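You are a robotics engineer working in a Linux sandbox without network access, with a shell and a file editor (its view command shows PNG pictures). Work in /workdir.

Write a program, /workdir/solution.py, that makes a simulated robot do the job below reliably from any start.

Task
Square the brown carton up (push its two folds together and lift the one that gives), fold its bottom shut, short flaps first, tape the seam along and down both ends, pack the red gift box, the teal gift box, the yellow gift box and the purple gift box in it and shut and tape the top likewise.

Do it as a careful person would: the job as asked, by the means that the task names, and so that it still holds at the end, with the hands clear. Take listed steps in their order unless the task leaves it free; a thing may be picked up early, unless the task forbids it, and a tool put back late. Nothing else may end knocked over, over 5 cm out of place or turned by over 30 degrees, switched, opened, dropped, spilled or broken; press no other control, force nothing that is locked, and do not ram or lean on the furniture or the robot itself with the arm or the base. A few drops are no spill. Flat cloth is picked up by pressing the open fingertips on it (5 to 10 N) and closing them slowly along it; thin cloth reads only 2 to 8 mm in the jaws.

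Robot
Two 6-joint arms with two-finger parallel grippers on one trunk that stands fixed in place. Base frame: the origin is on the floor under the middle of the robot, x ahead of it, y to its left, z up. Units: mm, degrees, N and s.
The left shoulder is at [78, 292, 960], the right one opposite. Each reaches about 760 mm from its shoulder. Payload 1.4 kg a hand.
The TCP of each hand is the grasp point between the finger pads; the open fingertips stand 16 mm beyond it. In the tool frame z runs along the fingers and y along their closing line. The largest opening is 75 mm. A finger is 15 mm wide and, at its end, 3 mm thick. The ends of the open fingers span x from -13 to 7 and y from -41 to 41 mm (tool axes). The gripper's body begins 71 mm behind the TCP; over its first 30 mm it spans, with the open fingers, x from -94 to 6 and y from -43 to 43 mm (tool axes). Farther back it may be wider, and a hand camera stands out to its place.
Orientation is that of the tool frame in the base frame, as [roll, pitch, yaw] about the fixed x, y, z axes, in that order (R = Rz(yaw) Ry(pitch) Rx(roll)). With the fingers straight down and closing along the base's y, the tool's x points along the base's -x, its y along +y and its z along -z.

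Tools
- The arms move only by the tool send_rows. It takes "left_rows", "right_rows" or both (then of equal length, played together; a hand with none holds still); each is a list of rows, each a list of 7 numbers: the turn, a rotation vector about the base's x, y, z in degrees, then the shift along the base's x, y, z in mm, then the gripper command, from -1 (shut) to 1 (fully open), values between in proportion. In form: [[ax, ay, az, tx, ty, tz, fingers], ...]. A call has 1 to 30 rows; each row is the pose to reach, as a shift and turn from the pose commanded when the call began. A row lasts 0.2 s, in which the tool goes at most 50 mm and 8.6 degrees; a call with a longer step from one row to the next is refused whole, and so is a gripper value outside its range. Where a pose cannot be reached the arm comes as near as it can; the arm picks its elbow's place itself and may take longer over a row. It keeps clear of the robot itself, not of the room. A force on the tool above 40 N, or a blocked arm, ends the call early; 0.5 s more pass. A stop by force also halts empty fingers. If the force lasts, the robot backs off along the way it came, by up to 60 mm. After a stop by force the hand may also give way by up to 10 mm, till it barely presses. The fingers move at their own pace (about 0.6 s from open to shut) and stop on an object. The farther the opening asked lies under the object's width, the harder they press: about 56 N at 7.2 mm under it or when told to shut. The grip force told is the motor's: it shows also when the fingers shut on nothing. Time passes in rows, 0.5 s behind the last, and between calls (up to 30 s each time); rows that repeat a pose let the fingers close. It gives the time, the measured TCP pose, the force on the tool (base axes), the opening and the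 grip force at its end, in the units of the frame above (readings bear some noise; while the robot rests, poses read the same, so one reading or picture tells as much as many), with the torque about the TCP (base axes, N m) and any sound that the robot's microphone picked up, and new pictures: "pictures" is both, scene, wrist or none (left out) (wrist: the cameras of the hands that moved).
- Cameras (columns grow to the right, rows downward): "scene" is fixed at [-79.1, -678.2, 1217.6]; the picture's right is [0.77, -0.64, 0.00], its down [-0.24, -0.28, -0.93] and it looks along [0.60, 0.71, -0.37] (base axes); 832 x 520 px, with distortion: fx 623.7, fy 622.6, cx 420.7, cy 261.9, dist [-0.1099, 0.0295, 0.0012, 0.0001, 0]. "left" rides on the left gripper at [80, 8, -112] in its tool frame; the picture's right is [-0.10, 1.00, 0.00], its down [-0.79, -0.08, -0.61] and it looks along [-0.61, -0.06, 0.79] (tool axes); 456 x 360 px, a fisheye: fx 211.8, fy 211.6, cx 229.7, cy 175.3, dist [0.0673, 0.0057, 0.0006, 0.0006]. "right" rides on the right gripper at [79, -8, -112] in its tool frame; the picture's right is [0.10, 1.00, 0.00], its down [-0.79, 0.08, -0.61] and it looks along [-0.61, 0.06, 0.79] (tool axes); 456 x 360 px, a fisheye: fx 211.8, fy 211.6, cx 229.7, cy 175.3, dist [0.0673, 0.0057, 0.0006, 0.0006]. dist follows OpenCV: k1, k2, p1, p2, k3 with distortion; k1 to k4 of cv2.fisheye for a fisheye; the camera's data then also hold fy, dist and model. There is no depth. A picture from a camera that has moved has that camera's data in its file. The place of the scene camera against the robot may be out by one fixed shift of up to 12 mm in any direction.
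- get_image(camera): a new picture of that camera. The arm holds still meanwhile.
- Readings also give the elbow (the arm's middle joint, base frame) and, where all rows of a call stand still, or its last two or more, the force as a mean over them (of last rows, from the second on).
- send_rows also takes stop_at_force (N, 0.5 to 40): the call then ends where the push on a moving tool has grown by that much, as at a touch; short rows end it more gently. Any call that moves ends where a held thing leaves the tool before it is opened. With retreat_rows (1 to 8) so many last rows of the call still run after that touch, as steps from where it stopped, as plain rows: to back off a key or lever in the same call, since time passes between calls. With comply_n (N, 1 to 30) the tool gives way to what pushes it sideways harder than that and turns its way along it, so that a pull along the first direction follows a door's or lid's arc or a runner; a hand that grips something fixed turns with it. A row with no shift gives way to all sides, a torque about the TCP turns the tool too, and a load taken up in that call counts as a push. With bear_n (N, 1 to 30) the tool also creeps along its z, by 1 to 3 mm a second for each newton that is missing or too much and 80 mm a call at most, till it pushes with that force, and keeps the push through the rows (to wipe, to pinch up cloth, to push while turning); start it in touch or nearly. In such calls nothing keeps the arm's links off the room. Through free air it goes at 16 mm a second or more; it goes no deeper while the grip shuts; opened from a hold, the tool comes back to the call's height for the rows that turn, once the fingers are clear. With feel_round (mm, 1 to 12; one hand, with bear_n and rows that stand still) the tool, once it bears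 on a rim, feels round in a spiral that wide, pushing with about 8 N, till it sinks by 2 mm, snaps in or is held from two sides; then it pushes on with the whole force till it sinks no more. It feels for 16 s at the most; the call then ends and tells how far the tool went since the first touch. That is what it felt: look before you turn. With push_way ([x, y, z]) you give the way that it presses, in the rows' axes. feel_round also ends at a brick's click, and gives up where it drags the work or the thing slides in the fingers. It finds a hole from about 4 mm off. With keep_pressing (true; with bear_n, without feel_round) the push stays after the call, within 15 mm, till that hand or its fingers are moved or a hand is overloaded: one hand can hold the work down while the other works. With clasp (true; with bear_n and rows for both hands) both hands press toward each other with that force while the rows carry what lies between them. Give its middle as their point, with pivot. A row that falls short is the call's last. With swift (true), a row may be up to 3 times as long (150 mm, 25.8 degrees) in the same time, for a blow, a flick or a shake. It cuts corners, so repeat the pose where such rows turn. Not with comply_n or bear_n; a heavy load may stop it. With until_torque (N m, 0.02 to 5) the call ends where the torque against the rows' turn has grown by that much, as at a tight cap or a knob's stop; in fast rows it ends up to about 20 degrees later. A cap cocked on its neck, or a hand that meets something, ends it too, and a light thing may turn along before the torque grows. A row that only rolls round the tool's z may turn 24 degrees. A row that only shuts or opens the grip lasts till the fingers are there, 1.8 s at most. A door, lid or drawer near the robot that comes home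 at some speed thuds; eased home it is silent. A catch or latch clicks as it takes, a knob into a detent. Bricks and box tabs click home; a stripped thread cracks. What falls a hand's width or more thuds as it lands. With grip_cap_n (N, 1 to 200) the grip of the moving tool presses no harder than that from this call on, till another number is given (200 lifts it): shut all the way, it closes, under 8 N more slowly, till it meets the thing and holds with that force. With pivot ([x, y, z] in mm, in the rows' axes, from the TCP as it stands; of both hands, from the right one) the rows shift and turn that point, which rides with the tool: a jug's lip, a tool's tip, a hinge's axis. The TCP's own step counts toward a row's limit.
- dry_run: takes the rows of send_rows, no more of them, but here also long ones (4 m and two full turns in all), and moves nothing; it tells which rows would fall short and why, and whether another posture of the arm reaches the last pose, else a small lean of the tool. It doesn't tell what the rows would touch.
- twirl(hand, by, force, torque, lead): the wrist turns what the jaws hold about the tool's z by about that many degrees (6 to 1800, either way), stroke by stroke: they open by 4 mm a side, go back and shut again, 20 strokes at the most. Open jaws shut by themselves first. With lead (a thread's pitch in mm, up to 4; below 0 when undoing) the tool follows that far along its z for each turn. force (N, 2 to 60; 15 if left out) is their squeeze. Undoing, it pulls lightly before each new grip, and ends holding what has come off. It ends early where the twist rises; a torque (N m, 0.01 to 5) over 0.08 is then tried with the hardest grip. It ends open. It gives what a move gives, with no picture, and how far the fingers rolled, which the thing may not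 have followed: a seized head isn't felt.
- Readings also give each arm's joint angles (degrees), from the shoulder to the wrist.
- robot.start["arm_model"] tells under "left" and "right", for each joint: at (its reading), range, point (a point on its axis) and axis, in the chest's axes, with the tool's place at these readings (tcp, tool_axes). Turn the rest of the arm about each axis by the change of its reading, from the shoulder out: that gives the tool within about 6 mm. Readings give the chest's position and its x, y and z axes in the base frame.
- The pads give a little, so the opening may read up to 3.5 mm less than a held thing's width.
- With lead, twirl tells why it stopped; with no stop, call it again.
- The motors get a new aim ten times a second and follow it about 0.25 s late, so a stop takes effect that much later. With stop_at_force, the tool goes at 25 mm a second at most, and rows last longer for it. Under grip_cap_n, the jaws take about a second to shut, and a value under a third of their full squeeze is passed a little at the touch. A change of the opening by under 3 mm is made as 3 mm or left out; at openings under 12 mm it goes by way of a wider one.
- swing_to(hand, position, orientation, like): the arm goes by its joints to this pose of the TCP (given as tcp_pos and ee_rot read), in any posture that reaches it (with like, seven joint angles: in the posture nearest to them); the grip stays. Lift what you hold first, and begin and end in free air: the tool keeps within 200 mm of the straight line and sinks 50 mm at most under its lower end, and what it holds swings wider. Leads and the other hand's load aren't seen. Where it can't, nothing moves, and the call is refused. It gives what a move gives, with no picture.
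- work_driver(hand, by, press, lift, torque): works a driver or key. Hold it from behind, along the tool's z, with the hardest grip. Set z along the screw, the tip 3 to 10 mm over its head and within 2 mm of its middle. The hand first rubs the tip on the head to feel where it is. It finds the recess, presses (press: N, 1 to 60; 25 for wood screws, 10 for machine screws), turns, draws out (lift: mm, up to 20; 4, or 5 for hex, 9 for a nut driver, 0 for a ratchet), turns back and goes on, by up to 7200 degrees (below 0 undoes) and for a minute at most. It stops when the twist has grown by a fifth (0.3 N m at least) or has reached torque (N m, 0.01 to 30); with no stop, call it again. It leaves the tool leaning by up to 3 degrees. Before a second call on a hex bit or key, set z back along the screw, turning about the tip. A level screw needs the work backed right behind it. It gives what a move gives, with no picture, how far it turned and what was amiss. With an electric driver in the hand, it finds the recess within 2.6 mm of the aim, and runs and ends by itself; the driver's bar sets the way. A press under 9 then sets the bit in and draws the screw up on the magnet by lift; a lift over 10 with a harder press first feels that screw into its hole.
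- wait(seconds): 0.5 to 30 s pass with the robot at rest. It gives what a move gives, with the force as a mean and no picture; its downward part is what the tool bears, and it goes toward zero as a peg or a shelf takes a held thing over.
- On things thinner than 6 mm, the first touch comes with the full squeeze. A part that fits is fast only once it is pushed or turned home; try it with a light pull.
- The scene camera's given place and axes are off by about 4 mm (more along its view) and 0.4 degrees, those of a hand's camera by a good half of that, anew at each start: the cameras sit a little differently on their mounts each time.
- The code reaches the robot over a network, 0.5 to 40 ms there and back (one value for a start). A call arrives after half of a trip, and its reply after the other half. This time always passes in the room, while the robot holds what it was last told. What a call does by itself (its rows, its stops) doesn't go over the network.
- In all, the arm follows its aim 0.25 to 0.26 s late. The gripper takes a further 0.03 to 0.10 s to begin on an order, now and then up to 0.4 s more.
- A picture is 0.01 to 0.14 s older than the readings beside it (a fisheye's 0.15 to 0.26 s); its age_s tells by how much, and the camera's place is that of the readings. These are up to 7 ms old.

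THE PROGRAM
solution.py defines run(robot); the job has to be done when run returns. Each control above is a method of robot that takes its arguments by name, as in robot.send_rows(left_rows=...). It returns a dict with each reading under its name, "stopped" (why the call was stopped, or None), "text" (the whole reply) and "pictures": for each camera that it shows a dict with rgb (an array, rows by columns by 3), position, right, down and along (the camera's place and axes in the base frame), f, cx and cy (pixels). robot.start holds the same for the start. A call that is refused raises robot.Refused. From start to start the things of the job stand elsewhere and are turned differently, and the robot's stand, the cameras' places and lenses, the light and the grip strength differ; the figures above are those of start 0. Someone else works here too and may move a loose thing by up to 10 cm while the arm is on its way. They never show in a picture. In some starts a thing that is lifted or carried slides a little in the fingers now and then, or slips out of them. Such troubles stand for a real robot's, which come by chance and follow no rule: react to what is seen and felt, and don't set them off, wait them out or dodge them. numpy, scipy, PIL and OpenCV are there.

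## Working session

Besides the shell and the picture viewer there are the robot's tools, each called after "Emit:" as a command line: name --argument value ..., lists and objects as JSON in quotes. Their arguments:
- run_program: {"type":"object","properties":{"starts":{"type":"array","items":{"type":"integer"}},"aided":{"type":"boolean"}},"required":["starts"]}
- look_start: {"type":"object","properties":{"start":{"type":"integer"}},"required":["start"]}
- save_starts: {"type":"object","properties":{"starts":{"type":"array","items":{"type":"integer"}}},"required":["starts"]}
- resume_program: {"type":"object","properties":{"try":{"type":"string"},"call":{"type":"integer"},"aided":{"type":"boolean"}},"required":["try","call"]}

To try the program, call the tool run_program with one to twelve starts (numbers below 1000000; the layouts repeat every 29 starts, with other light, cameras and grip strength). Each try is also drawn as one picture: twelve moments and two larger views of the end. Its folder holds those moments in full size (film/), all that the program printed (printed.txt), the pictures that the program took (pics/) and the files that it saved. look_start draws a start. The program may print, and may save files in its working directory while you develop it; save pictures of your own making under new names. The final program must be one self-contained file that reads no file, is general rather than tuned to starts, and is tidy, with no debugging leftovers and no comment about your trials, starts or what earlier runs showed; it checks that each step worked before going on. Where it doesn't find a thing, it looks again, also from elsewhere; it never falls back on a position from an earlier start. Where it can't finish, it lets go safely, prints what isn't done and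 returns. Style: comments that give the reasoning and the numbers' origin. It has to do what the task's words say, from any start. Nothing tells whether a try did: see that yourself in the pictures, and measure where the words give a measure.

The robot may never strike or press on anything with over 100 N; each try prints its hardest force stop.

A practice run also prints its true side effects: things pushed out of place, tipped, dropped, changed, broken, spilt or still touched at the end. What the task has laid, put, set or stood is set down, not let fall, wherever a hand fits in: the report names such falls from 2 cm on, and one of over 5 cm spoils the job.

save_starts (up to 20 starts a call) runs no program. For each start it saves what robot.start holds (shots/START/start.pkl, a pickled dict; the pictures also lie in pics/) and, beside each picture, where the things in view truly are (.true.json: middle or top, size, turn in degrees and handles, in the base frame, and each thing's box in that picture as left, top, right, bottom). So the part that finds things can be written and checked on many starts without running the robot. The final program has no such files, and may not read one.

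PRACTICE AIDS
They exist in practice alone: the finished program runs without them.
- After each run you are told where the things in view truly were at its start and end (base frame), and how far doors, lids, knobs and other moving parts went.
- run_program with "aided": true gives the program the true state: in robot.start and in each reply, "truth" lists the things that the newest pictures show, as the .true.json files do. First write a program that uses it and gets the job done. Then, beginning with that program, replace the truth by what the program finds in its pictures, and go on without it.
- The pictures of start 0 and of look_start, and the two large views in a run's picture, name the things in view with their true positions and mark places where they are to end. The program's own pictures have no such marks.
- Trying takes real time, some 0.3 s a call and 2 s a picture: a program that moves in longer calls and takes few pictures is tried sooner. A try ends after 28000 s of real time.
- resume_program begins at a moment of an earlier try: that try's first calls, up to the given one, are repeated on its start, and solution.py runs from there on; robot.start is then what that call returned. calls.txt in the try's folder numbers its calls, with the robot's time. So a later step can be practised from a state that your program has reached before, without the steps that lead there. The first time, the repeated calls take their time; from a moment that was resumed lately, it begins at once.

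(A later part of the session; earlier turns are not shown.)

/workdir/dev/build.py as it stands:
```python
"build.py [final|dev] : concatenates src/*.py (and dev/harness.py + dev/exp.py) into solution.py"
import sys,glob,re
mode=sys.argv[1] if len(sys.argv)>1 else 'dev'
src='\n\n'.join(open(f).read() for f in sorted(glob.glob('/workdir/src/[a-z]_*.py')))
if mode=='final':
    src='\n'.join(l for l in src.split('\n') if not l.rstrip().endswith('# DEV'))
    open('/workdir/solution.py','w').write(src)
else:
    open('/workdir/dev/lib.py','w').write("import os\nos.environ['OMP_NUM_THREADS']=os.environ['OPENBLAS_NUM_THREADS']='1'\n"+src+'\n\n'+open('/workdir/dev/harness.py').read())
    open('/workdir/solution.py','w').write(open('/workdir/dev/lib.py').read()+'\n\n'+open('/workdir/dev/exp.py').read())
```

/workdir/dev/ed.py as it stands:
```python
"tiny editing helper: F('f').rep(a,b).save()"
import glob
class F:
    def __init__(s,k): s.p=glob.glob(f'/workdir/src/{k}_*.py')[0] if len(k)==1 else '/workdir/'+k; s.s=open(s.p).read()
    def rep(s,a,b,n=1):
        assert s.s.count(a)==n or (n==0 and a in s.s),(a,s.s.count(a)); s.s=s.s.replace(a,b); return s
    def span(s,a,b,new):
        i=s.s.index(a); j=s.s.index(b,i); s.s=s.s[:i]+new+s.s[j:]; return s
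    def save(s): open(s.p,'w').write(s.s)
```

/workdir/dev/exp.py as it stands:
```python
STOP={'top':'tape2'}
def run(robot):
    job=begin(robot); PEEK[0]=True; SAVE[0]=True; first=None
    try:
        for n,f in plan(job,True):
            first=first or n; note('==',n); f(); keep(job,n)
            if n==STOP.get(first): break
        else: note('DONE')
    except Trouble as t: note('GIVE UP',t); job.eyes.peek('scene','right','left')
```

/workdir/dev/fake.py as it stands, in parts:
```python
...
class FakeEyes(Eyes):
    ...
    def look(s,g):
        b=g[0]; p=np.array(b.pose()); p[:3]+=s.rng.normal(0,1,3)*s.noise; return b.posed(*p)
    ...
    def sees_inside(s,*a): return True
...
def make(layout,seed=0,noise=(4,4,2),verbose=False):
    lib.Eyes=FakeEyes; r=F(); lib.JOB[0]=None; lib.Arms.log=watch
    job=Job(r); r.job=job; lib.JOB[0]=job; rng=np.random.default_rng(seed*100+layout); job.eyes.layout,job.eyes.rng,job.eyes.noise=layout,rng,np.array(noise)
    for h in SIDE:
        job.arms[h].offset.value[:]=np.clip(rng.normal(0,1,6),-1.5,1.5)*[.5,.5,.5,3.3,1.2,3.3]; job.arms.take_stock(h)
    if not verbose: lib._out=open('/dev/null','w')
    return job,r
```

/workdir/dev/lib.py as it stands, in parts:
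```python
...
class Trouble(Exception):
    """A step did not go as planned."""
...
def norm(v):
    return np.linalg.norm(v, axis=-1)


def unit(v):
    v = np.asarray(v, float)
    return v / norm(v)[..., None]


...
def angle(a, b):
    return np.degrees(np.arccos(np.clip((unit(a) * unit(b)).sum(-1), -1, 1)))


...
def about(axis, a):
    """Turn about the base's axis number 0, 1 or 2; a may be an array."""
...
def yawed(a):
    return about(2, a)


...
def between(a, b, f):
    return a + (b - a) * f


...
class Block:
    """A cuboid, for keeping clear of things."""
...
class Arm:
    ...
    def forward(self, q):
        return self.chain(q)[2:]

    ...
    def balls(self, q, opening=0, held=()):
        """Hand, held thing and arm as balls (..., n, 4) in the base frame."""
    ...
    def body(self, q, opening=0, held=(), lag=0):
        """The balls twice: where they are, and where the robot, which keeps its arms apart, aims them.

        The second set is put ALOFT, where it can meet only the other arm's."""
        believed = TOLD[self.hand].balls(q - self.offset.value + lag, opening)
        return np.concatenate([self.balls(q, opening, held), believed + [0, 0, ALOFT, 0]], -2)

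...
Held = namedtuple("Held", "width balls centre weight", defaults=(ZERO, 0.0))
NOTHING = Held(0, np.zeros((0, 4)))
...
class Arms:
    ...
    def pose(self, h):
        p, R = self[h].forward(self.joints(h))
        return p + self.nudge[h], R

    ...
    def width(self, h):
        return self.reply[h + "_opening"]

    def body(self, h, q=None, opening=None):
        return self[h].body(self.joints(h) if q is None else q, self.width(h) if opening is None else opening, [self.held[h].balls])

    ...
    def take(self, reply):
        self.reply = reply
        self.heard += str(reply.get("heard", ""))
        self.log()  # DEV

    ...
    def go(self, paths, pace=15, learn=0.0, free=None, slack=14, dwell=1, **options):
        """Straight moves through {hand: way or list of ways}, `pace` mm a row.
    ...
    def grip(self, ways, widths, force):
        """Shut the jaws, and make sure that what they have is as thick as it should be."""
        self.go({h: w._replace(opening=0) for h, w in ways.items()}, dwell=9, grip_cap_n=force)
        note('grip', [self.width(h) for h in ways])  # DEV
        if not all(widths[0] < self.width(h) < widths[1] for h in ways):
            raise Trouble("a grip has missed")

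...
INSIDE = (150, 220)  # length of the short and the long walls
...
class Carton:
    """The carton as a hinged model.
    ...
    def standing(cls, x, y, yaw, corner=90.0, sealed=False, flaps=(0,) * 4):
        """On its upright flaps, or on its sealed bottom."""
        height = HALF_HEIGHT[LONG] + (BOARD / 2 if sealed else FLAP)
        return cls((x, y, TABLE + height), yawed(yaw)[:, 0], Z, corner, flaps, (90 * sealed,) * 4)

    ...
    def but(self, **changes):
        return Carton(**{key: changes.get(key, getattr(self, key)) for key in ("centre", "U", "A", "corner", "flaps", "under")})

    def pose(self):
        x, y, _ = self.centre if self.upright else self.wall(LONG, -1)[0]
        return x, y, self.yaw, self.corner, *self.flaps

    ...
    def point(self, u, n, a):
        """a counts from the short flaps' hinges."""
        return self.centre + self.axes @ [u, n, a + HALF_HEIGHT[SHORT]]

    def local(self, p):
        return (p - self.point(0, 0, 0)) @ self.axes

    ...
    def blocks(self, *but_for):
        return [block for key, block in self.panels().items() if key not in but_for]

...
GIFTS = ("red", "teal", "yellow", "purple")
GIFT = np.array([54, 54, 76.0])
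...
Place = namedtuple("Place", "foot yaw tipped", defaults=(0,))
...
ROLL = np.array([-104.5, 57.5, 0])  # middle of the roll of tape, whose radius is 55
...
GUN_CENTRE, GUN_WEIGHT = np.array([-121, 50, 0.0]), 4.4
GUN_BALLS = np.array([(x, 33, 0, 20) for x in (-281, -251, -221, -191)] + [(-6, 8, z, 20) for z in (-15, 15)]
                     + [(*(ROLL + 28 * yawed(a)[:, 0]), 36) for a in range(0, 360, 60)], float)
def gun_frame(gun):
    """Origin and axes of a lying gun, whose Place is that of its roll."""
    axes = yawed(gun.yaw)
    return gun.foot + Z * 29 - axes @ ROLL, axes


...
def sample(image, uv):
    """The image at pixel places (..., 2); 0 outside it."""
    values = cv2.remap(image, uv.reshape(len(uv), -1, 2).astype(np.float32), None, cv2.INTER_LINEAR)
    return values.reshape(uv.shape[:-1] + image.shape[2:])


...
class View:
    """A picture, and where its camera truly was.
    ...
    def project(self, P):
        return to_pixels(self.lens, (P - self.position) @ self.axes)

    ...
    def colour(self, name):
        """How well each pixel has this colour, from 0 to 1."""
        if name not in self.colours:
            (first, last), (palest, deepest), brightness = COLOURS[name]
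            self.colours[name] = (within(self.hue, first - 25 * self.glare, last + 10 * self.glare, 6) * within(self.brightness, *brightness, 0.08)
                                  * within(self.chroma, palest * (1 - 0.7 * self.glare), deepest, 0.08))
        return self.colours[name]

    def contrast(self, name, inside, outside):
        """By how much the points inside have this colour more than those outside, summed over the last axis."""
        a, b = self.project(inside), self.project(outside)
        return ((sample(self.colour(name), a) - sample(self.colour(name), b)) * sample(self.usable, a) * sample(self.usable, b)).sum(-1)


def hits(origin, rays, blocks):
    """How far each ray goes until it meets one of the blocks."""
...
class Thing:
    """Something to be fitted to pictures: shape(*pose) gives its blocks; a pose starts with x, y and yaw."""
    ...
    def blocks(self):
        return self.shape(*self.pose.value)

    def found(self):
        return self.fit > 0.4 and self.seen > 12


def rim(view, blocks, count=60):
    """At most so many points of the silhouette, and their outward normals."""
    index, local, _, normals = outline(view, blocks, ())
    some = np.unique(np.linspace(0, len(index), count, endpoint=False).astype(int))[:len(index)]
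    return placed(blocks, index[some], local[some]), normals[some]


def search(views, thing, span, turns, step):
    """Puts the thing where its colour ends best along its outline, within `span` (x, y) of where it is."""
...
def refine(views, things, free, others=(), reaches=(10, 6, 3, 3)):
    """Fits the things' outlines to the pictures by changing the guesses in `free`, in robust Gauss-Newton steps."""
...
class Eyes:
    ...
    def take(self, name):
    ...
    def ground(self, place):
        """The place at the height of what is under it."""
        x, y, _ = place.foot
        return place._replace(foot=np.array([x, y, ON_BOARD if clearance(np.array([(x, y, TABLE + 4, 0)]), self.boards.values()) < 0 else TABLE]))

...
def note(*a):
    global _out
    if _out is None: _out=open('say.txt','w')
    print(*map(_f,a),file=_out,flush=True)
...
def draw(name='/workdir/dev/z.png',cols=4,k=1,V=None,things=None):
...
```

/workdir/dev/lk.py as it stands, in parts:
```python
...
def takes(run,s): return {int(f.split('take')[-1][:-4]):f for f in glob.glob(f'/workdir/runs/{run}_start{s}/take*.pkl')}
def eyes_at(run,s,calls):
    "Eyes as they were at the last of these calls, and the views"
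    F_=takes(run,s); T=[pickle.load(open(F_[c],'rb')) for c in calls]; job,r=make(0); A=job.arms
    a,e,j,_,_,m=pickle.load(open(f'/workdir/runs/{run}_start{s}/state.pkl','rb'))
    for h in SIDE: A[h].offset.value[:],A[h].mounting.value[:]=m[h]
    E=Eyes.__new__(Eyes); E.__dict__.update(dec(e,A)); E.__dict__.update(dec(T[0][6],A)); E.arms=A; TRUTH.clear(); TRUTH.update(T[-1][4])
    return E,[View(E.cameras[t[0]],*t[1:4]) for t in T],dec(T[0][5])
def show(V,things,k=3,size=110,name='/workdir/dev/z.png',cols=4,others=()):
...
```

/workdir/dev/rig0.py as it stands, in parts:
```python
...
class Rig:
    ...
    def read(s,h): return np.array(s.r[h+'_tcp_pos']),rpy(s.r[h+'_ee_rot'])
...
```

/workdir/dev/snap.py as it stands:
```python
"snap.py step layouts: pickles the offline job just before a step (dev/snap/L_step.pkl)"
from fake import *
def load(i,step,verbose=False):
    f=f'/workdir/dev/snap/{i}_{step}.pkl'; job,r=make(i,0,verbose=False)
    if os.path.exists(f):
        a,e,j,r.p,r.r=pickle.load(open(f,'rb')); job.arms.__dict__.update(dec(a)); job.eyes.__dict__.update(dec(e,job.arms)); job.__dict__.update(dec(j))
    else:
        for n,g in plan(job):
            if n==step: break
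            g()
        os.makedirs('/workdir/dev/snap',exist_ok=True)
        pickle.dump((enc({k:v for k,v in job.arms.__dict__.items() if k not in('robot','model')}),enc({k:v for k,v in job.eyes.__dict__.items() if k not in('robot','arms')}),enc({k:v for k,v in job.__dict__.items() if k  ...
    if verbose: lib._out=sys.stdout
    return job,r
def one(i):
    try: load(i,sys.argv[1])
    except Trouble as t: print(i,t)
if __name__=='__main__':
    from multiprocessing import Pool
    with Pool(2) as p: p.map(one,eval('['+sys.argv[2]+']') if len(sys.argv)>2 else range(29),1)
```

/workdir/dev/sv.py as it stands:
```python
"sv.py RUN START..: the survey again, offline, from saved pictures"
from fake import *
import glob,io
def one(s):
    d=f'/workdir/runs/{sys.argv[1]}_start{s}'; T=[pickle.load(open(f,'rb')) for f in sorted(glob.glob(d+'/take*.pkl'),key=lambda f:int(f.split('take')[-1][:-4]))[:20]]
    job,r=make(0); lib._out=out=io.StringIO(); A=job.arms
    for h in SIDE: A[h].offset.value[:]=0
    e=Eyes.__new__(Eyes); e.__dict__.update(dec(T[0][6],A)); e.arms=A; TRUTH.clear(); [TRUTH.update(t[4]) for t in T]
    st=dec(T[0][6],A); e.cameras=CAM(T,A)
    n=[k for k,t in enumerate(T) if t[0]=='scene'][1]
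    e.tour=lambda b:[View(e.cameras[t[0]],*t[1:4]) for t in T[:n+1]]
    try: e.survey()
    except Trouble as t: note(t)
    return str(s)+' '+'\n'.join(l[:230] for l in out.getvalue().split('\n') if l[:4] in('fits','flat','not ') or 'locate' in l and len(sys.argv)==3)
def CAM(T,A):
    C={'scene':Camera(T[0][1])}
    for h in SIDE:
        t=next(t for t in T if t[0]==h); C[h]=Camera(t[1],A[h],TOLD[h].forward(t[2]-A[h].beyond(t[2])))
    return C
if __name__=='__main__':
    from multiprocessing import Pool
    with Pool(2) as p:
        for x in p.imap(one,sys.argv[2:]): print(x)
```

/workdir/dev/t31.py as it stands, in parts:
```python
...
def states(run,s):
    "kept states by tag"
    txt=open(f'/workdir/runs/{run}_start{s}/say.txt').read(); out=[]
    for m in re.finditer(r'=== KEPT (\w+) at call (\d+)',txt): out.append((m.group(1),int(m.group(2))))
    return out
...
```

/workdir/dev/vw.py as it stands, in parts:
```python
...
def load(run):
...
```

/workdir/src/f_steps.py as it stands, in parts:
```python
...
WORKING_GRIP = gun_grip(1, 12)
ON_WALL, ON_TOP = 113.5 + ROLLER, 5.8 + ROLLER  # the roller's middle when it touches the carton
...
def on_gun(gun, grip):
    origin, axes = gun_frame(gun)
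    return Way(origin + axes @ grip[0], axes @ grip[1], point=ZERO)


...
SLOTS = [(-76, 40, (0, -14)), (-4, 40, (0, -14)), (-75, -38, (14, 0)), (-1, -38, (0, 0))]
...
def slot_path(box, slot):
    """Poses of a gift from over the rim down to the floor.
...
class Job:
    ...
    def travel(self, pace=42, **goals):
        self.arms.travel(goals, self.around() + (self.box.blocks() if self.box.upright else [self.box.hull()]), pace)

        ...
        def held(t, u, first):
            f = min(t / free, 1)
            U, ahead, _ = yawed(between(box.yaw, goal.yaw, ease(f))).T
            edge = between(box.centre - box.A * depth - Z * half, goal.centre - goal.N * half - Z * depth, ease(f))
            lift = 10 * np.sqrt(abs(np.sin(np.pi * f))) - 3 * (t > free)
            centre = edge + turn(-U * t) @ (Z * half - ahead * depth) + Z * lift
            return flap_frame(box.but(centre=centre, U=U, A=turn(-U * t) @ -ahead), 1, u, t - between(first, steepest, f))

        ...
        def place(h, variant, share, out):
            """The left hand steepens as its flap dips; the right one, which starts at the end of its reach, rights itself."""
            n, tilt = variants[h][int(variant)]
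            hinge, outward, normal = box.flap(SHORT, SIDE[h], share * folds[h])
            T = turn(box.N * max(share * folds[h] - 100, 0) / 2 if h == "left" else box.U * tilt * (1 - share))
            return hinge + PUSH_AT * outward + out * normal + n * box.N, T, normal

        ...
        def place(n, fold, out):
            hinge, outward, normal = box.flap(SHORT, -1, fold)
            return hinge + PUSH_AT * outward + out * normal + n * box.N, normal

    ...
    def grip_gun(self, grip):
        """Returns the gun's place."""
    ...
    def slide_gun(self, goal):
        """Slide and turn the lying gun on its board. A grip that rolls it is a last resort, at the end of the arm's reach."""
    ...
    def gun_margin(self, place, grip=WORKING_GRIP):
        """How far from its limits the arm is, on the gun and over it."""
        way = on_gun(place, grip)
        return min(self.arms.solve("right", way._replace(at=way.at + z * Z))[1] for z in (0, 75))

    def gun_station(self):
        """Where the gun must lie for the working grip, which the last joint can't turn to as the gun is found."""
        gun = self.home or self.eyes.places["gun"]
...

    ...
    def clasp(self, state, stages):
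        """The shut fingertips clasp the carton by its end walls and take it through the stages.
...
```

View /workdir/dev/z.png

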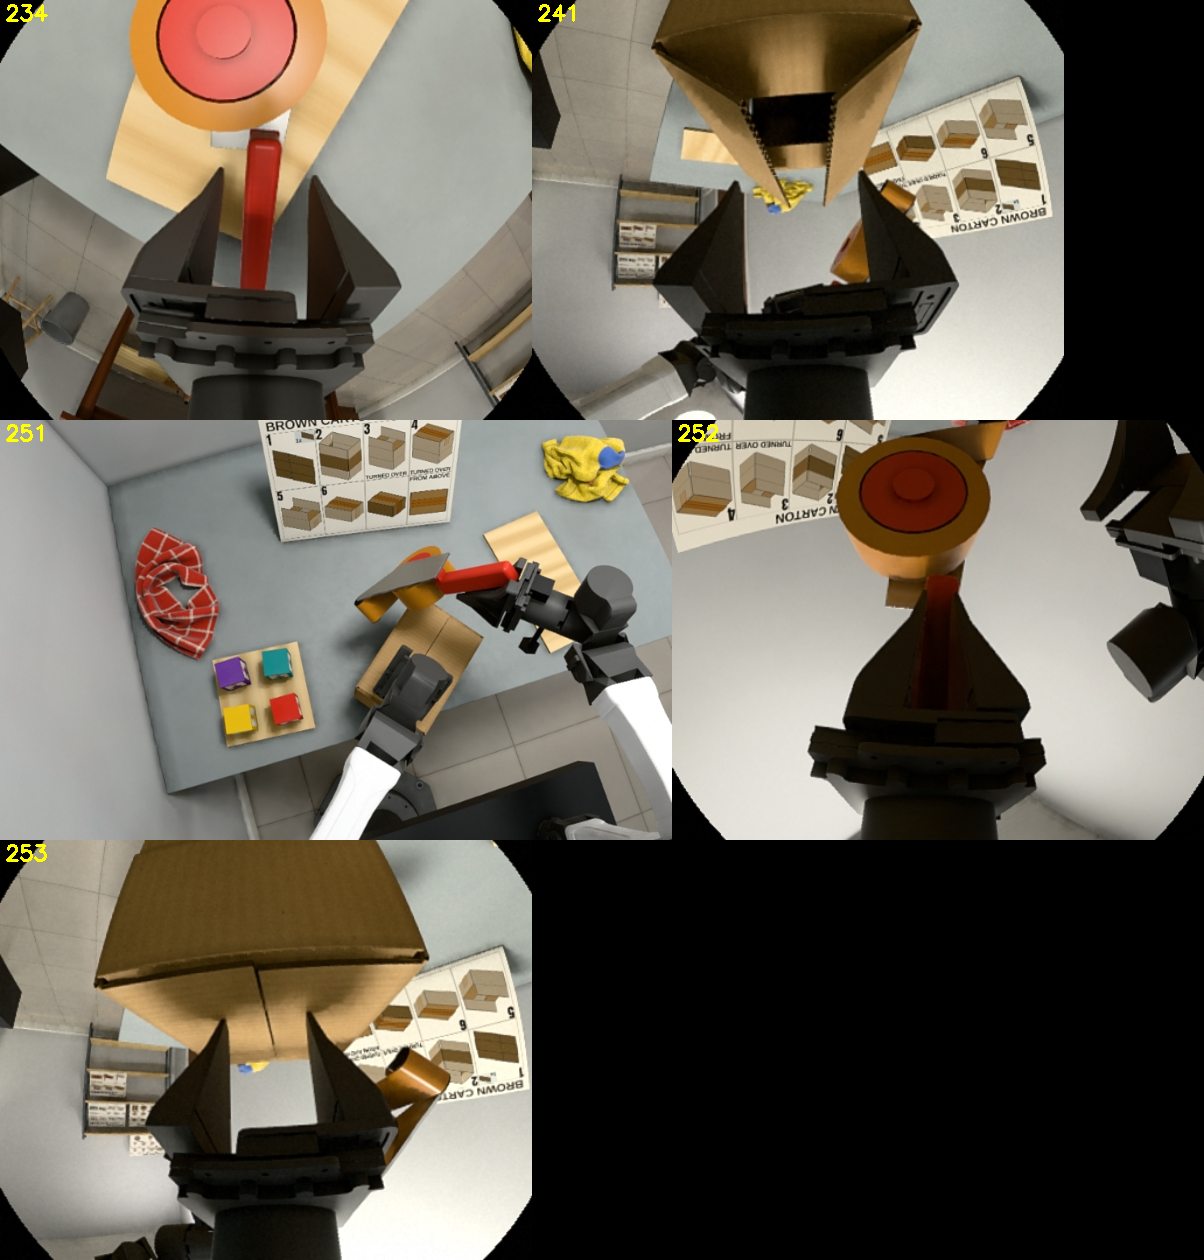

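```bash
cd /workdir/dev; python3 - <<'E'
from ed import F
F('e').span('def gun_shape(','def loose_thing','''def red_parts(origin, axes):
    """Of the gun: the hub's disc, as six crossed strips, and the handle."""
    hub = [Block(origin + axes @ (ROLL + [0, 1.5, 24.5]), axes @ yawed(a), (75.5, 20.2, 1)) for a in range(0, 180, 30)]
    return hub + [Block(origin + axes @ [-229, 32, -2], axes, (126, 19, 30))]


def gun_shape(x, y, yaw, z, _):
    return red_parts(*gun_frame(Place(np.array([x, y, z]), yaw)))


''').rep('''    def take(self, name):
        arms, camera''','''    def take(self, name, of_held=False):
        arms, camera''').rep('''arms.body(h) if h == name else''','''arms.body(h) if h == name and not of_held else''').rep('''    def band_offset(''','''    def gun_in_hand(self, grip):
        """The grip as the hand's camera sees it: the gun may have slid between the pads, and its weight may have turned it."""
        view = self.take("right", of_held=True)
        p, R = self.arms["right"].forward(view.joints + self.arms["right"].offset.value)
        slid = lambda x, z, pivot: (grip[0] + [x, 0, z], about(1, -pivot) @ grip[1])

        def shape(*pose):
            at, axes = slid(*pose)
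            return red_parts(p - R @ axes.T @ at, R @ axes.T)

        def score(pose):
            points, normals = rim(view, shape(*pose))
            return view.contrast("red", points - 5 * normals, points + 5 * normals) if len(points) else 0

        gun = Thing(shape, "red", max(product(range(-24, 25, 8), (0, 8, 16), range(-6, 43, 6)), key=score), (8, 5, 5))
        refine([view], [gun], [gun.pose])
        note('in hand', gun.pose.value, round(100 * gun.fit), gun.seen)  # DEV
        draw(f'hand{CALL[0]}.png', 1, 1.5)  # DEV
        return slid(*gun.pose.value) if gun.found() else grip

    def band_offset(''').save()
E
python3 build.py; cat > t39.py <<'E'
from lk import *
import time
E,V,box=eyes_at('099',228,[234]); T=pickle.load(open(takes('099',228)[234],'rb')); A=E.arms; lib._out=sys.stdout
d='/workdir/runs/099_start228/'; calls=[int(l.split()[0]) for l in open(d+'calls.txt') if 'get_image' in l]
fs=sorted(glob.glob(d+'pics/*.png'),key=lambda p:int(p.split('/')[-1].split('_')[0]))[3:]; M=dict(zip(calls[::-1],fs[::-1]))
ims=[]
for c in (252,274):
    pic=dict(T[1],rgb=cv2.imread(M[c])[...,::-1].copy()); q=T[2]+A['right'].offset.value
    v=View(E.cameras['right'],pic,T[2],A['right'].balls(q,15)+[0,0,0,3]); E.take=lambda *a,**k:v
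    t=time.time(); g=E.gun_in_hand(WORKING_GRIP); print(time.time()-t,g[0],angle(g[1][:,2],-Z)); ims+=show([v],lib.LAST[1],k=2,size=280,cols=1)
cv2.imwrite('z.png',np.hstack(ims)[...,::-1])
E
python3 t39.py
```

```text
in hand [-12.4  14.7  35. ] 4 1
0.26056790351867676 [-188.   33.   -6.] 11.999999999999988
in hand [ 0.3 19.1 42.3] 54 14
0.253772497177124 [-187.7   33.    13.1] 54.33098431720819
```

View /workdir/dev/z.png

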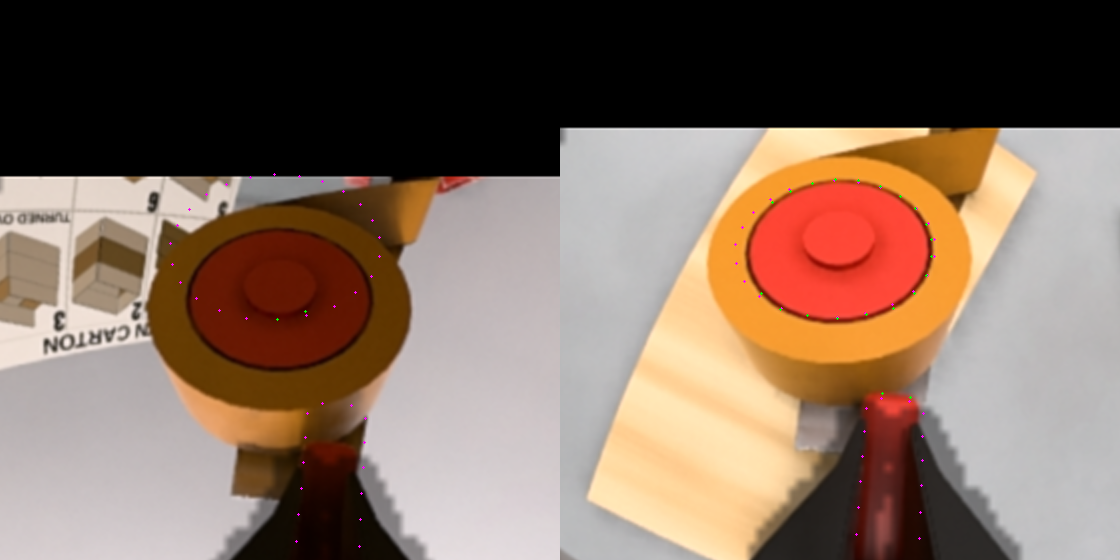

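```bash
cd /workdir/dev; cat >> t39.py <<'E'
print(pickle.load(open(d+'state.pkl','rb'))[4]['red tape gun'])
grip=WORKING_GRIP; ims=[]
for c in (252,274):
    pic=dict(T[1],rgb=cv2.imread(M[c])[...,::-1].copy())
    view=View(E.cameras['right'],pic,T[2],A['right'].balls(q,15)+[0,0,0,3]); p,R=A['right'].forward(q)
    def shape(x,z,pivot,y=0,roll=0):
        at,axes=grip[0]+[x,y,z],about(0,roll)@about(1,-pivot)@grip[1]; return red_parts(p-R@axes.T@at,R@axes.T)
    def score(pose):
        points,normals=rim(view,shape(*pose)); return view.contrast("red",points-5*normals,points+5*normals) if len(points) else 0
    P=sorted(product(range(-48,25,8),(0,8,16,24),range(-6,73,6)),key=score)[::-1][:5]; print([(p_,round(score(p_))) for p_ in P])
    gun=Thing(shape,'red',(*P[0],0,0),(8,5,5,2,4)); refine([view],[gun],[gun.pose]); print(gun.pose.value,gun.fit,gun.seen); ims+=show([view],[gun],k=2,size=280,cols=1)
    uv=view.project(shape(*gun.pose.value)[0].centre[None]); print(sample(view.hue,uv+[25,0]),sample(view.chroma,uv+[25,0]),sample(view.brightness,uv+[25,0]),sample(view.hue,uv+[55,0]),sample(view.chroma,uv+[55,0]))
cv2.imwrite('z.png',np.hstack(ims)[170:,:,::-1])
E
python3 t39.py
```

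```text
in hand [-12.4  14.7  35. ] 4 1
0.25442004203796387 [-188.   33.   -6.] 11.999999999999988
in hand [ 0.3 19.1 42.3] 54 14
0.24935340881347656 [-187.7   33.    13.1] 54.33098431720819
{'name': 'red tape gun', 'centre': [573.0, -536.0, 777.0], 'size': [307.0, 125.0, 58.0], 'yaw': 8.0, 'tilt': 0, 'foot_top_z': [748.0, 806.0], 'handles': [[483.0, -567.0, 777.0]], 'call': 82}
[((0, 16, 60), 6), ((-24, 24, 66), 5), ((-8, 16, 66), 5), ((16, 0, 66), 4), ((0, 8, 66), 3)]
[-1.2 14.2 57.1 -0.3  0.6] 0.2962962962962963 8
[-42.1] [1.7] [0.2] [-74.9] [2.]
[((-8, 24, 42), 27), ((0, 24, 42), 24), ((0, 16, 48), 22), ((8, 0, 54), 22), ((0, 8, 54), 21)]
[-5.1 29.8 38.9  0.5  1. ] 0.9230769230769231 24
[-11.9] [1.3] [0.7] [-67.6] [1.2]
```

View /workdir/dev/z.png

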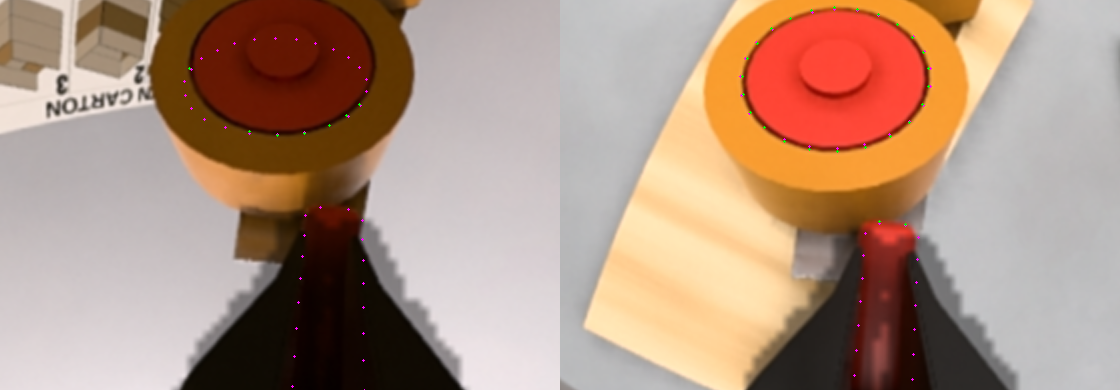

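```bash
cd /workdir/dev; python3 - <<'E'
from ed import F
F('d').rep('''           "white": (''','''           "hub": ((-56, 8), (0.4, 9), (0.03, 3)),  # red even in the shade, against the roll of tape
           "white": (''').save()
F('e').span('''            return view.contrast("red", points - 5''','''        note('in hand\'''','''            return view.contrast("hub", points - 5 * normals, points + 5 * normals) if len(points) else 0

        gun = Thing(shape, "hub", max(product(range(-24, 25, 8), range(0, 33, 8), range(-6, 49, 6)), key=score), (8, 8, 6))
        refine([view], [gun], [gun.pose], reaches=(12, 8, 5, 3, 3))
''').rep('''if gun.found() else grip''','''if gun.found() and gun.fit > 0.6 else None''').rep('''    def gun_in_hand(self, grip):
        """The grip as the hand's camera sees it: the gun may have slid between the pads, and its weight may have turned it."""''','''    def gun_in_hand(self, grip):
        """What has become of this grip, if the hand's camera sees it: the gun can slide between the pads, and its weight can turn it."""''').save()
F('f').span('''    def take_gun(self):''','''        way = on_gun(place, grip)
        self.travel(pace=26''','''    def hold_gun(self, place, grip):
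        p, R = grip
        self.arms.held["right"] = Held(self.arms.width("right"), np.c_[(GUN_BALLS[:, :3] - p) @ R, GUN_BALLS[:, 3]], (GUN_CENTRE - p) @ R, GUN_WEIGHT)
        self.carried["right"] = "gun", place, grip

    def gun_has_slid(self):
        """Whether the roller is farther from its place in the working grip than the picture may err; if so, the new grip is noted."""
        grip = self.eyes.gun_in_hand(WORKING_GRIP)
        slid = grip is not None and norm(grip[0] @ grip[1] - WORKING_GRIP[0] @ WORKING_GRIP[1]) > 14
        note('roller', grip and grip[0] @ grip[1] - WORKING_GRIP[0] @ WORKING_GRIP[1])  # DEV
        if slid:
            self.hold_gun(self.carried["right"][1], grip)
        return slid

    def take_gun(self):
        if self.gun_margin(self.eyes.places["gun"]) < 3:
            self.slide_gun(self.gun_station())
            self.look()
        way = on_gun(self.grip_gun(WORKING_GRIP), WORKING_GRIP)
        self.hold_gun(self.eyes.places.pop("gun"), WORKING_GRIP)
        self.arms.go({"right": [way._replace(at=way.at + z * Z) for z in (15, 75)]}, pace=10)

    def put_gun(self):
        self.gun_has_slid()
        arms, (_, place, grip) = self.arms, self.carried["right"]
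''').rep('''        self.travel(pace=26, right=gun(ON_WALL + 40, -20, -3))
''','''        self.travel(pace=26, right=gun(ON_WALL + 40, -20, -3))
        if self.gun_has_slid():
            raise Trouble("the gun has slid in the fingers")
''').save()
E
grep -n "def band_offset\|def sees_inside" fake.py; sed -i 's/^\(\s*\)def band_offset(\(.*\)$/\1def gun_in_hand(s,grip): return grip\n\1def band_offset(\2/' fake.py; python3 build.py
cat > t39.py <<'E'
from lk import *
import time,re
ims=[]
for s,extra,o in ((228,[274],15),(206,[],22),(224,[],22),(227,[],22)):
  tk=takes('099',s); c0=[c for c in sorted(tk) if pickle.load(open(tk[c],'rb'))[0]=='right'][-1]
  E,V,box=eyes_at('099',s,[c0]); T=pickle.load(open(tk[c0],'rb')); A=E.arms; lib._out=sys.stdout
  d=f'/workdir/runs/099_start{s}/'; calls=[int(l.split()[0]) for l in open(d+'calls.txt') if 'get_image' in l]
  fs=sorted(glob.glob(d+'pics/*.png'),key=lambda p:int(p.split('/')[-1].split('_')[0]))[3:]; M=dict(zip(calls[::-1],fs[::-1]))
  L=open(d+'say.txt').read().split('\n'); C=[]
  for i,l in enumerate(L):
    if l.startswith('TROUBLE'):
        c=max(int(x.split()[0]) for x in L[:i] if re.match(r'\d+ \d+s',x)); c=min(k for k in M if k>c and 'right' in M[k])
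        if any('o22' in x or 'o15' in x for x in L[i-3:i]): C.append(c)
  for c in C[:3 if s!=228 else 1]+extra:
    pic=dict(T[1],rgb=cv2.imread(M[c])[...,::-1].copy()); q=T[2]+A['right'].offset.value
    v=View(E.cameras['right'],pic,T[2],A['right'].balls(q,o)+[0,0,0,3]); E.take=lambda *a,**k:v
    t=time.time(); g=E.gun_in_hand(WORKING_GRIP); print(s,c,round(time.time()-t,1),g and g[0]@g[1]-WORKING_GRIP[0]@WORKING_GRIP[1]); ims+=[show([v],lib.LAST[1],k=1,size=300,cols=1)[0][60:]]
while len(ims)%4: ims.append(ims[0]*0)
cv2.imwrite('z.png',np.vstack([np.hstack(ims[i:i+4]) for i in range(0,len(ims),4)])[...,::-1])
E
python3 t39.py
```

```text
60:    def band_offset(s,*a): return 0
61:    def sees_inside(s,*a): return True
in hand [-5.5 29.3 39.1] 69 18
228 252 0.5 [  81.6    0.  -132. ]
in hand [-6.5 35.7 36.8] 100 26
228 274 0.5 [  79.3    0.  -132.7]
in hand [-0.9  6.5 -3.2] 86 19
206 274 0.5 [-1.5  0.   3.9]
in hand [ 0.9  4.5 -2.2] 85 17
206 361 0.5 [0.5 0.  2.8]
in hand [-0.6  1.1 -2.2] 50 10
224 280 0.5 None
in hand [ 0.9  1.8 -1.5] 65 13
224 365 0.5 [0.4 0.  3.2]
in hand [ 0.6  2.5 -1.6] 60 12
224 453 0.5 None
in hand [-1.   3.7 -1.2] 64 14
227 278 0.5 [-0.9  0.   0.1]
```

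View /workdir/dev/z.png

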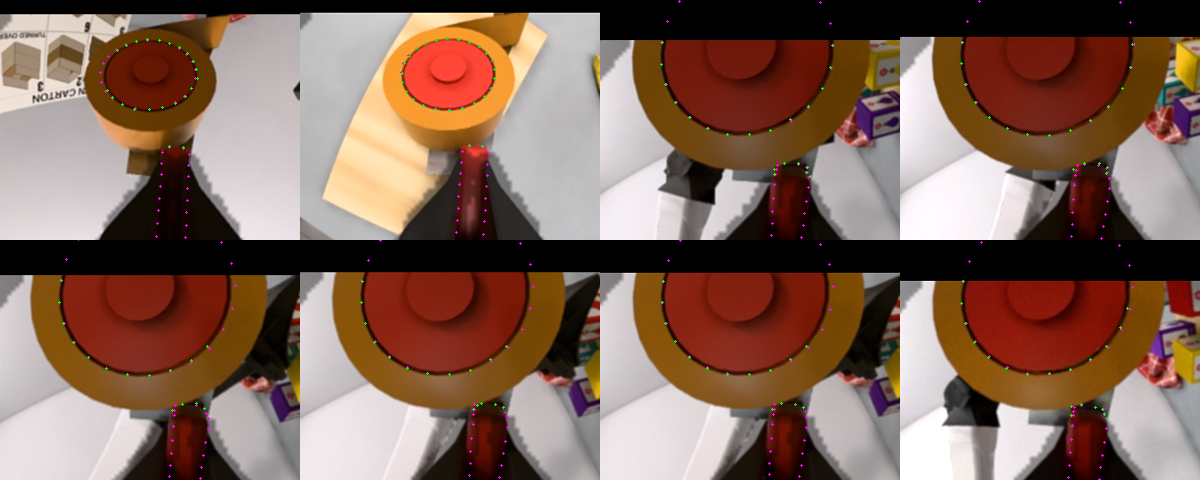

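```bash
cd /workdir/dev; python3 - <<'E'
from ed import F
F('e').rep('''lambda x, z, pivot: (grip[0] + [x, 0, z],''','''lambda x, y, z, pivot: (grip[0] + [x, y, z],''').rep('''product(range(-24, 25, 8), range(0, 33, 8), range(-6, 49, 6)), key=score), (8, 8, 6))''','''product(range(-24, 25, 8), [0], range(0, 33, 8), range(-6, 49, 6)), key=score), (8, 2, 8, 6))''').span('''    def sees_inside(''','''    def seam_is_bare''','''    def slot_is_empty(self, h, name, top, box):
        """Whether this hand's camera has a clear view of where the gift's top should be, and doesn't see its colour there."""
        view = self.take(h)
        spots = np.array([top + box.axes @ [u, n, 0] for u, n in product(range(-24, 25, 6), repeat=2)])
        uv, rays = view.project(spots), spots - view.position
        clear = sample(view.usable, uv) * (hits(view.position, unit(rays), box.blocks()) > norm(rays))
        note('inside', name, 100 * clear.mean(), 100 * clear @ sample(view.colour(name), uv) / (clear.sum() + 1e-6))  # DEV
        return clear.mean() > 0.5 and clear @ sample(view.colour(name), uv) < 0.05 * clear.sum()

''').save()
F('f').rep('''        if not self.eyes.sees_inside("right", name, self.box):''','''        if self.eyes.slot_is_empty("right", name, path[4][0] + GIFT[2] * Z, self.box):''').rep('''            self.eyes.places[name] = self.eyes.ground(place._replace(foot=below))
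            self.eyes.missing.add(name)
            arms.held[h] = NOTHING
''','''            arms.held[h] = NOTHING
            if name in GIFTS and all(np.abs(self.box.local(below)[:2]) < np.flip(INSIDE) / 2 - 15):  # it has fallen in
                self.filled[name] = SLOTS[len(self.filled)]
            else:
                self.eyes.places[name] = self.eyes.ground(place._replace(foot=below))
                self.eyes.missing.add(name)
''').save()
E
sed -i 's/def sees_inside(s,\*a): return True/def slot_is_empty(s,*a): return False/' fake.py; python3 build.py; python3 t39.py | grep "in hand"
cat > t40.py <<'E'
from lk import *
import re,io
for run,S in (('099',(206,214,215,218,224,225,226,227,229,231)),('097',(176,179,181,182,183,184,187,188,190,193,194))):
  for s in S:
    L=open(f'/workdir/runs/{run}_start{s}/say.txt').read().split('\n'); tk=takes(run,s); out=[]
    for i,l in enumerate(L):
        if l.startswith('inside') and len(out)<4:
            name=l.split()[1]; c=max(int(x.split()[0]) for x in L[:i] if re.match(r'\d+ \d+s',x)); c=min(k for k in tk if k>c)
            E,V,box=eyes_at(run,s,[c]); E.take=lambda *a,**k:V[0]; lib._out=o=io.StringIO()
            e=E.slot_is_empty('right',name,slot_path(box,SLOTS[GIFTS.index(name)])[4][0]+GIFT[2]*Z,box); out.append(o.getvalue()[7:].strip()+' EMPTY'*int(e))
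    print(s,*out,sep=' | ')
E
python3 t40.py
```

```text
in hand [-6.3  1.8 34.8 37. ] 96 25
in hand [-6.3  0.4 35.3 36.9] 100 26
in hand [-1.1 -0.3  7.4 -3.8] 86 19
in hand [ 1.1 -0.4  5.2 -2.2] 80 16
in hand [ 0.1 -1.3  2.7 -1.5] 95 19
in hand [ 1.7 -1.3  3.7 -0.9] 85 17
in hand [ 1.5 -1.3  3.9 -0.5] 95 19
in hand [-0.6 -1.1  5.3 -1.3] 86 19
206 | red 72.8 89.2 | teal 100.0 98.1 | yellow 33.3 65.9 | purple 22.2 56.9
214 | red 69.1 100.0 | teal 100.0 88.9 | yellow 44.4 99.8 | purple 33.3 85.7
215 | red 55.6 81.3 | teal 100.0 88.7 | yellow 44.4 100.0 | purple 33.3 99.9
218 | red 66.7 87.4 | teal 100.0 88.9 | yellow 44.4 89.8 | purple 44.4 92.1
224 | red 77.8 49.4 | teal 100.0 90.5 | yellow 55.6 91.7 | purple 44.4 98.6
225 | red 66.7 72.8 | teal 100.0 98.6 | yellow 44.4 69.8 | purple 44.4 74.1
226 | red 66.7 84.3 | teal 100.0 100.0 | yellow 33.3 94.1 | purple 0.0 0.0
227 | red 67.9 82.7 | teal 100.0 86.1 | yellow 55.6 87.6 | purple 22.2 76.3
229 | red 72.8 84.4 | teal 100.0 86.5 | yellow 44.4 74.5 | purple 33.3 86.0
231 | red 66.7 81.8 | teal 100.0 87.6 | yellow 55.6 78.0 | purple 0.0 0.0
176 | red 66.7 52.9 | teal 100.0 96.4 | yellow 44.4 99.9 | purple 44.4 76.1
179 | red 67.9 91.3 | teal 100.0 98.3 | yellow 44.4 89.8 | purple 44.4 99.9
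181 | red 66.7 76.0 | teal 100.0 89.0 | yellow 55.6 99.3 | purple 44.4 99.3
182 | red 77.8 85.4 | teal 100.0 93.5 | yellow 55.6 77.7 | purple 44.4 95.8
183 | red 100.0 96.8 | teal 100.0 88.0 | yellow 55.6 99.2 | purple 55.6 80.0
184 | red 55.6 63.2 | teal 100.0 99.8 | yellow 33.3 63.9 | purple 44.4 94.4
187 | red 66.7 51.1 | teal 100.0 85.5 | yellow 44.4 100.0 | purple 44.4 100.0
188 | red 72.8 97.0 | teal 100.0 92.0 | yellow 44.4 98.4 | purple 33.3 98.4
190 | red 77.8 90.9 | teal 100.0 99.6 | yellow 44.4 95.7 | purple 44.4 81.9
193 | red 69.1 83.8 | teal 100.0 88.9 | yellow 44.4 92.9 | purple 33.3 66.6
194 | red 77.8 78.8 | teal 100.0 89.1 | yellow 0.0 0.0 | purple 55.6 88.4
```

```bash
cd /workdir; cd dev; sed -n 1,200p fake.py; cat t21.py; sed -n '/^def plan/,$p' harness.py; cat exp_main.py
```

```text
"kinematic stand-in for the robot and the eyes: checks reach and clearances without the simulator"
import sys,os,pickle,time; sys.path.insert(0,'/workdir/dev')
import lib; from lib import *
lib.FAKE=True; lib._out=sys.stdout
LAY=pickle.load(open('/workdir/dev/layouts.pkl','rb'))
START=pickle.load(open('/workdir/shots/0/start.pkl','rb'))
class F:
    class Refused(Exception): pass
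    def __init__(s):
        s.start=START; s.r=dict(s.start); s.r['stopped']=None; s.t=0; s.job=None; s.low={}; s.calls=0
        s.p={h:(np.array(s.start[h+'_tcp_pos']),Rotation.from_euler('xyz',s.start[h+'_ee_rot'],degrees=True).as_matrix()) for h in SIDE}
    def mark(s,k,v): s.low[k]=min(s.low.get(k,99),round(float(v)))
    def send_rows(s,left_rows=None,right_rows=None,**k):
        r=dict(s.r); s.t+=.2*len(left_rows or right_rows)+.5; r['clock']=s.t; s.calls+=1
        assert not(left_rows and right_rows) or len(left_rows)==len(right_rows)
        for h,rows in (('left',left_rows),('right',right_rows)):
            if rows:
                last=s.p[h]
                for w in rows:
                    p,R=s.p[h][0]+w[3:6],turn(w[:3])@s.p[h][1]
                    if norm(p-last[0])>50 or norm(rotvec(R@last[1].T))>8.6: print('ROW LONG',h,norm(p-last[0]),norm(rotvec(R@last[1].T)))
                    last=p,R
                s.p[h]=(p,R); r[h+'_opening']=max((w[6]+1)*37.5,s.gripped(h))
        a=s.job.arms
        for h in SIDE:   # pretend that the world pushes back exactly
            w=a.way[h]; q=TOLD[h].inverse(*s.p[h])[0]; q0,m=a.solve(h,w); lag=np.degrees(a.torque(h,q0,w.point,w.force)/STIFFNESS)
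            tw=np.radians(lag)@a[h].jacobian(q0,ZERO); lag/=max(1,norm(tw[:3])*1000/MAX_LAG[0],np.degrees(norm(tw[3:]))/MAX_LAG[1]); p,R=TOLD[h].forward(q-lag)
            r[h+'_tcp_pos']=list(p); r[h+'_ee_rot']=list(Rotation.from_matrix(R).as_euler('xyz',degrees=True))
            if (left_rows,right_rows)[h=='right']: s.mark('m'+h[0],m); s.mark('c'+h[0],min((a.sent[h]-LOW).min(),(HIGH-a.sent[h]).min()))
        r['heard']='rip snap'; s.r=r; return r
    def gripped(s,h):
        f=sys._getframe()
        while f:
            if f.f_code.co_name in WIDTH: s.__dict__['w'+h]=WIDTH[f.f_code.co_name]; break
            f=f.f_back
        else:
            if not s.job.arms.held[h].width: s.__dict__['w'+h]=0
        return s.__dict__.get('w'+h,0)
    def wait(s,seconds): s.t+=seconds; s.r=dict(s.r,clock=s.t); return s.r
    def swing_to(s,**k): return s.r
WIDTH={'roll_in':3.5,'stand_up':3.5,'pull_square':3.5,'pick':52,'grip_gun':22}
def watch(a):
    job=lib.JOB[0]; r=a.robot
    if not job or job.box is None: return
    B={h:a.body(h) for h in SIDE}; r.mark('gap',gap(B['left'],B['right']))
    for h,b in B.items():
        c=[clearance(b[FINGERS:],[k]) for k in job.around()]; r.mark('o'+h[0]+(str(np.argmin(c)) if min(c)<2 else ''),min(c))
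        r.mark('b'+h[0],clearance(np.delete(b,np.s_[:FINGERS],0)[:23],job.box.blocks())) if job.box.upright else 0
class FakeEyes(Eyes):
    def __init__(s,robot,arms): s.robot,s.arms=robot,arms; s.places,s.boards,s.card,s.edge,s.missing={},{},[],None,set()
    def survey(s):
        L=LAY[s.layout]; s.arms.travel(PARK,ROOM+UNSEEN)
        s.places={n:Place(np.array([*g[:2],ON_BOARD]),g[2]) for n,g in L['gifts'].items()}
        s.boards={'gift':board_block('gift',*L['gb']),'tape':board_block('tape',*L['tb'])}; s.card=card_shape(*L['card']); s.edge=L['edge']
        s.places['gun']=Place(np.array([*L['gun'][:2],ON_BOARD]),L['gun'][2]); return Carton.lying(*L['flat'],FLAT)
    def look(s,g):
        b=g[0]; p=np.array(b.pose()); p[:3]+=s.rng.normal(0,1,3)*s.noise; return b.posed(*p)
    def sight(s,*a,**k): pass
    def close_look(s,h,name,box): return s.places[name]
    def gun_in_hand(s,grip): return grip
    def band_offset(s,*a): return 0
    def slot_is_empty(s,*a): return False
    def seam_is_bare(s,*a): return 0
    def take(s,*a): pass
    def peek(s,*a): pass
def make(layout,seed=0,noise=(4,4,2),verbose=False):
    lib.Eyes=FakeEyes; r=F(); lib.JOB[0]=None; lib.Arms.log=watch
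    job=Job(r); r.job=job; lib.JOB[0]=job; rng=np.random.default_rng(seed*100+layout); job.eyes.layout,job.eyes.rng,job.eyes.noise=layout,rng,np.array(noise)
    for h in SIDE:
        job.arms[h].offset.value[:]=np.clip(rng.normal(0,1,6),-1.5,1.5)*[.5,.5,.5,3.3,1.2,3.3]; job.arms.take_stock(h)
    if not verbose: lib._out=open('/dev/null','w')
    return job,r
"t21.py step next layouts: one step offline from snapshots, notes shown"
from snap import *
import io
def one(i):
    job,r=load(i,sys.argv[1]); lib._out=o=io.StringIO(); out=[]
    for name,f in plan(job):
        if name==sys.argv[2]: break
        r.low={}
        try: f()
        except Trouble as t: out.append(f'**{name}: {t}'); break
        out.append(name+':'+','.join(f'{k}{v}' for k,v in r.low.items() if v<12))
    return f'{i} {I(job.box.centre[:2])} '+' '.join(out)+' '+' ; '.join(l for l in o.getvalue().split('\n') if l.startswith(tuple(os.environ.get('K','end').split(','))))
if __name__=='__main__':
    from multiprocessing import Pool
    with Pool(2) as p:
        for s in p.imap(one,eval('['+sys.argv[3]+']')): print(s,flush=True)
def plan(job,catch=False):
    def survey(): job.box=job.eyes.survey()
    if job.box is None: yield 'survey',survey
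    tries=Counter()
    while steps:=job.to_do():
        what,how=steps[0]; n=next(v for k,v in SHORTS.items() if what.startswith(k)); 
        if n=='open' and job.box.corner>4.5: n='open2'
        tries[n]+=1
        def f():
            if tries[n]>(5 if catch else 3): raise Trouble('too many tries')
            if catch: return job.attempt(how)
            job.maybe=[]; how(); job.look()
        yield n,f


def missed(h,d,slack):
    if FAKE: return
    f=sys._getframe(2)
    if f.f_code.co_name=='settle': f=f.f_back
    open('miss.txt','a').write(f"{f.f_code.co_name}+{f.f_lineno-f.f_code.co_firstlineno} {h} {slack} {d:.1f}\n")


def guard(s,tracks,first):
    if FAKE: return
    n=len(next(iter(tracks.values()))[first:first+30]); B=[TOLD[h].balls(tracks[h][first:first+30,:6] if h in tracks else np.tile(s.sent[h],(n,1)),s.width(h)) for h in SIDE]
    g=gap(*B).min(); f=sys._getframe(2)
    while f.f_code.co_name in('go','settle','travel','approach'): f=f.f_back
    if g<30: note('guard',f.f_code.co_name,round(g))
STOP={'top':'tape2'}
def run(robot):
    job=begin(robot); PEEK[0]=True; SAVE[0]=True; first=None
    try:
        for n,f in plan(job,True):
            first=first or n; note('==',n); f(); keep(job,n)
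            if n==STOP.get(first): break
        else: note('DONE')
    except Trouble as t: note('GIVE UP',t); job.eyes.peek('scene','right','left')
```

```bash
cd /workdir/dev; cat > t41.py <<'E'
from fake import *
import io,re
def one(a):
    sealed,flaps,dx,dy,dyaw=a; out=[]
    for n,h_ in ((0,-30),(-50,-30),(-50,-12)):
        job,r=make(0); job.eyes.edge=250; lib._out=o=io.StringIO(); x,yaw=(490,-54) if sealed else (450,-50)
        job.berth=Carton.standing(x,-145,yaw,90,sealed); box=job.box=Carton.standing(x+dx,-145+dy,yaw+dyaw,90,sealed,flaps)
        def state(f):
            spin=yawed(f*(job.berth.yaw-box.yaw)); c=box.but(centre=between(box.centre,job.berth.centre,f),U=spin@box.U); return c.point(0,n,h_),spin,c
        def stop(**k): raise Trouble('x')
        job.approach=stop
        try: job.clasp(state,(0,.5,1))
        except Trouble: pass
        m=re.search(r'both \[(\S+) \S+ \S+ (\S+)\] (\S+) (\S+)',o.getvalue()); out.append(f'{float(m[3]):.0f},{float(m[4]):.0f},{float(m[2])-12:.0f}')
    return f'{int(sealed)} {dx} {dy} {dyaw}: '+' | '.join(out)
if __name__=='__main__':
    from multiprocessing import Pool
    L=[(s,f,dx,dy,dyaw) for s,f in ((False,(90,)*4),(True,(0,)*4)) for dx,dy,dyaw in ((100,20,25),(70,70,0),(100,0,0),(70,-70,0),(0,-100,0),(-70,-70,0),(-100,0,0),(-70,70,0),(0,100,0),(40,0,25),(0,0,-25))]
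    with Pool(2) as p:
        for s in p.imap(one,L): print(s,flush=True)
E
export OMP_NUM_THREADS=1; time python3 t41.py
```

```text
0 100 20 25: 12,-9,99 | 13,-2,74 | 12,-2,95
0 70 70 0: 12,8,209 | 12,8,187 | 13,8,211
0 100 0 0: 12,6,215 | 12,7,203 | 13,6,183
0 70 -70 0: 12,5,177 | 12,4,146 | 13,4,168
0 0 -100 0: 12,5,154 | 12,4,133 | 13,4,142
0 -70 -70 0: 12,7,178 | 12,7,168 | 13,7,154
0 -100 0 0: 12,8,242 | 10,8,245 | 13,8,212
0 -70 70 0: 12,7,208 | 12,8,227 | 13,8,212
0 0 100 0: 12,8,221 | 12,8,197 | 13,8,208
0 40 0 25: 12,-0,104 | 13,-1,71 | 14,-1,72
0 0 0 -25: 12,8,235 | 12,8,214 | 12,8,205
1 100 20 25: 12,-11,165 | 12,-4,181 | 12,-4,177
1 70 70 0: 12,7,244 | 12,8,245 | 12,8,246
1 100 0 0: 12,4,240 | 12,6,242 | 12,6,242
1 70 -70 0: 12,4,235 | 12,4,223 | 12,5,239
1 0 -100 0: 12,6,224 | 12,6,190 | 12,6,184
1 -70 -70 0: 12,8,234 | 12,9,239 | 12,8,233
1 -100 0 0: 12,7,245 | 11,10,245 | 11,10,247
1 -70 70 0: 12,7,247 | 12,10,249 | 12,10,247
1 0 100 0: 12,7,247 | 12,10,247 | 12,10,243
1 40 0 25: 12,-2,195 | 12,-1,210 | 12,-1,215
1 0 0 -25: 12,9,245 | 12,10,241 | 12,9,229
real	0m20.772s
user	0m38.160s
sys	0m1.072s
```

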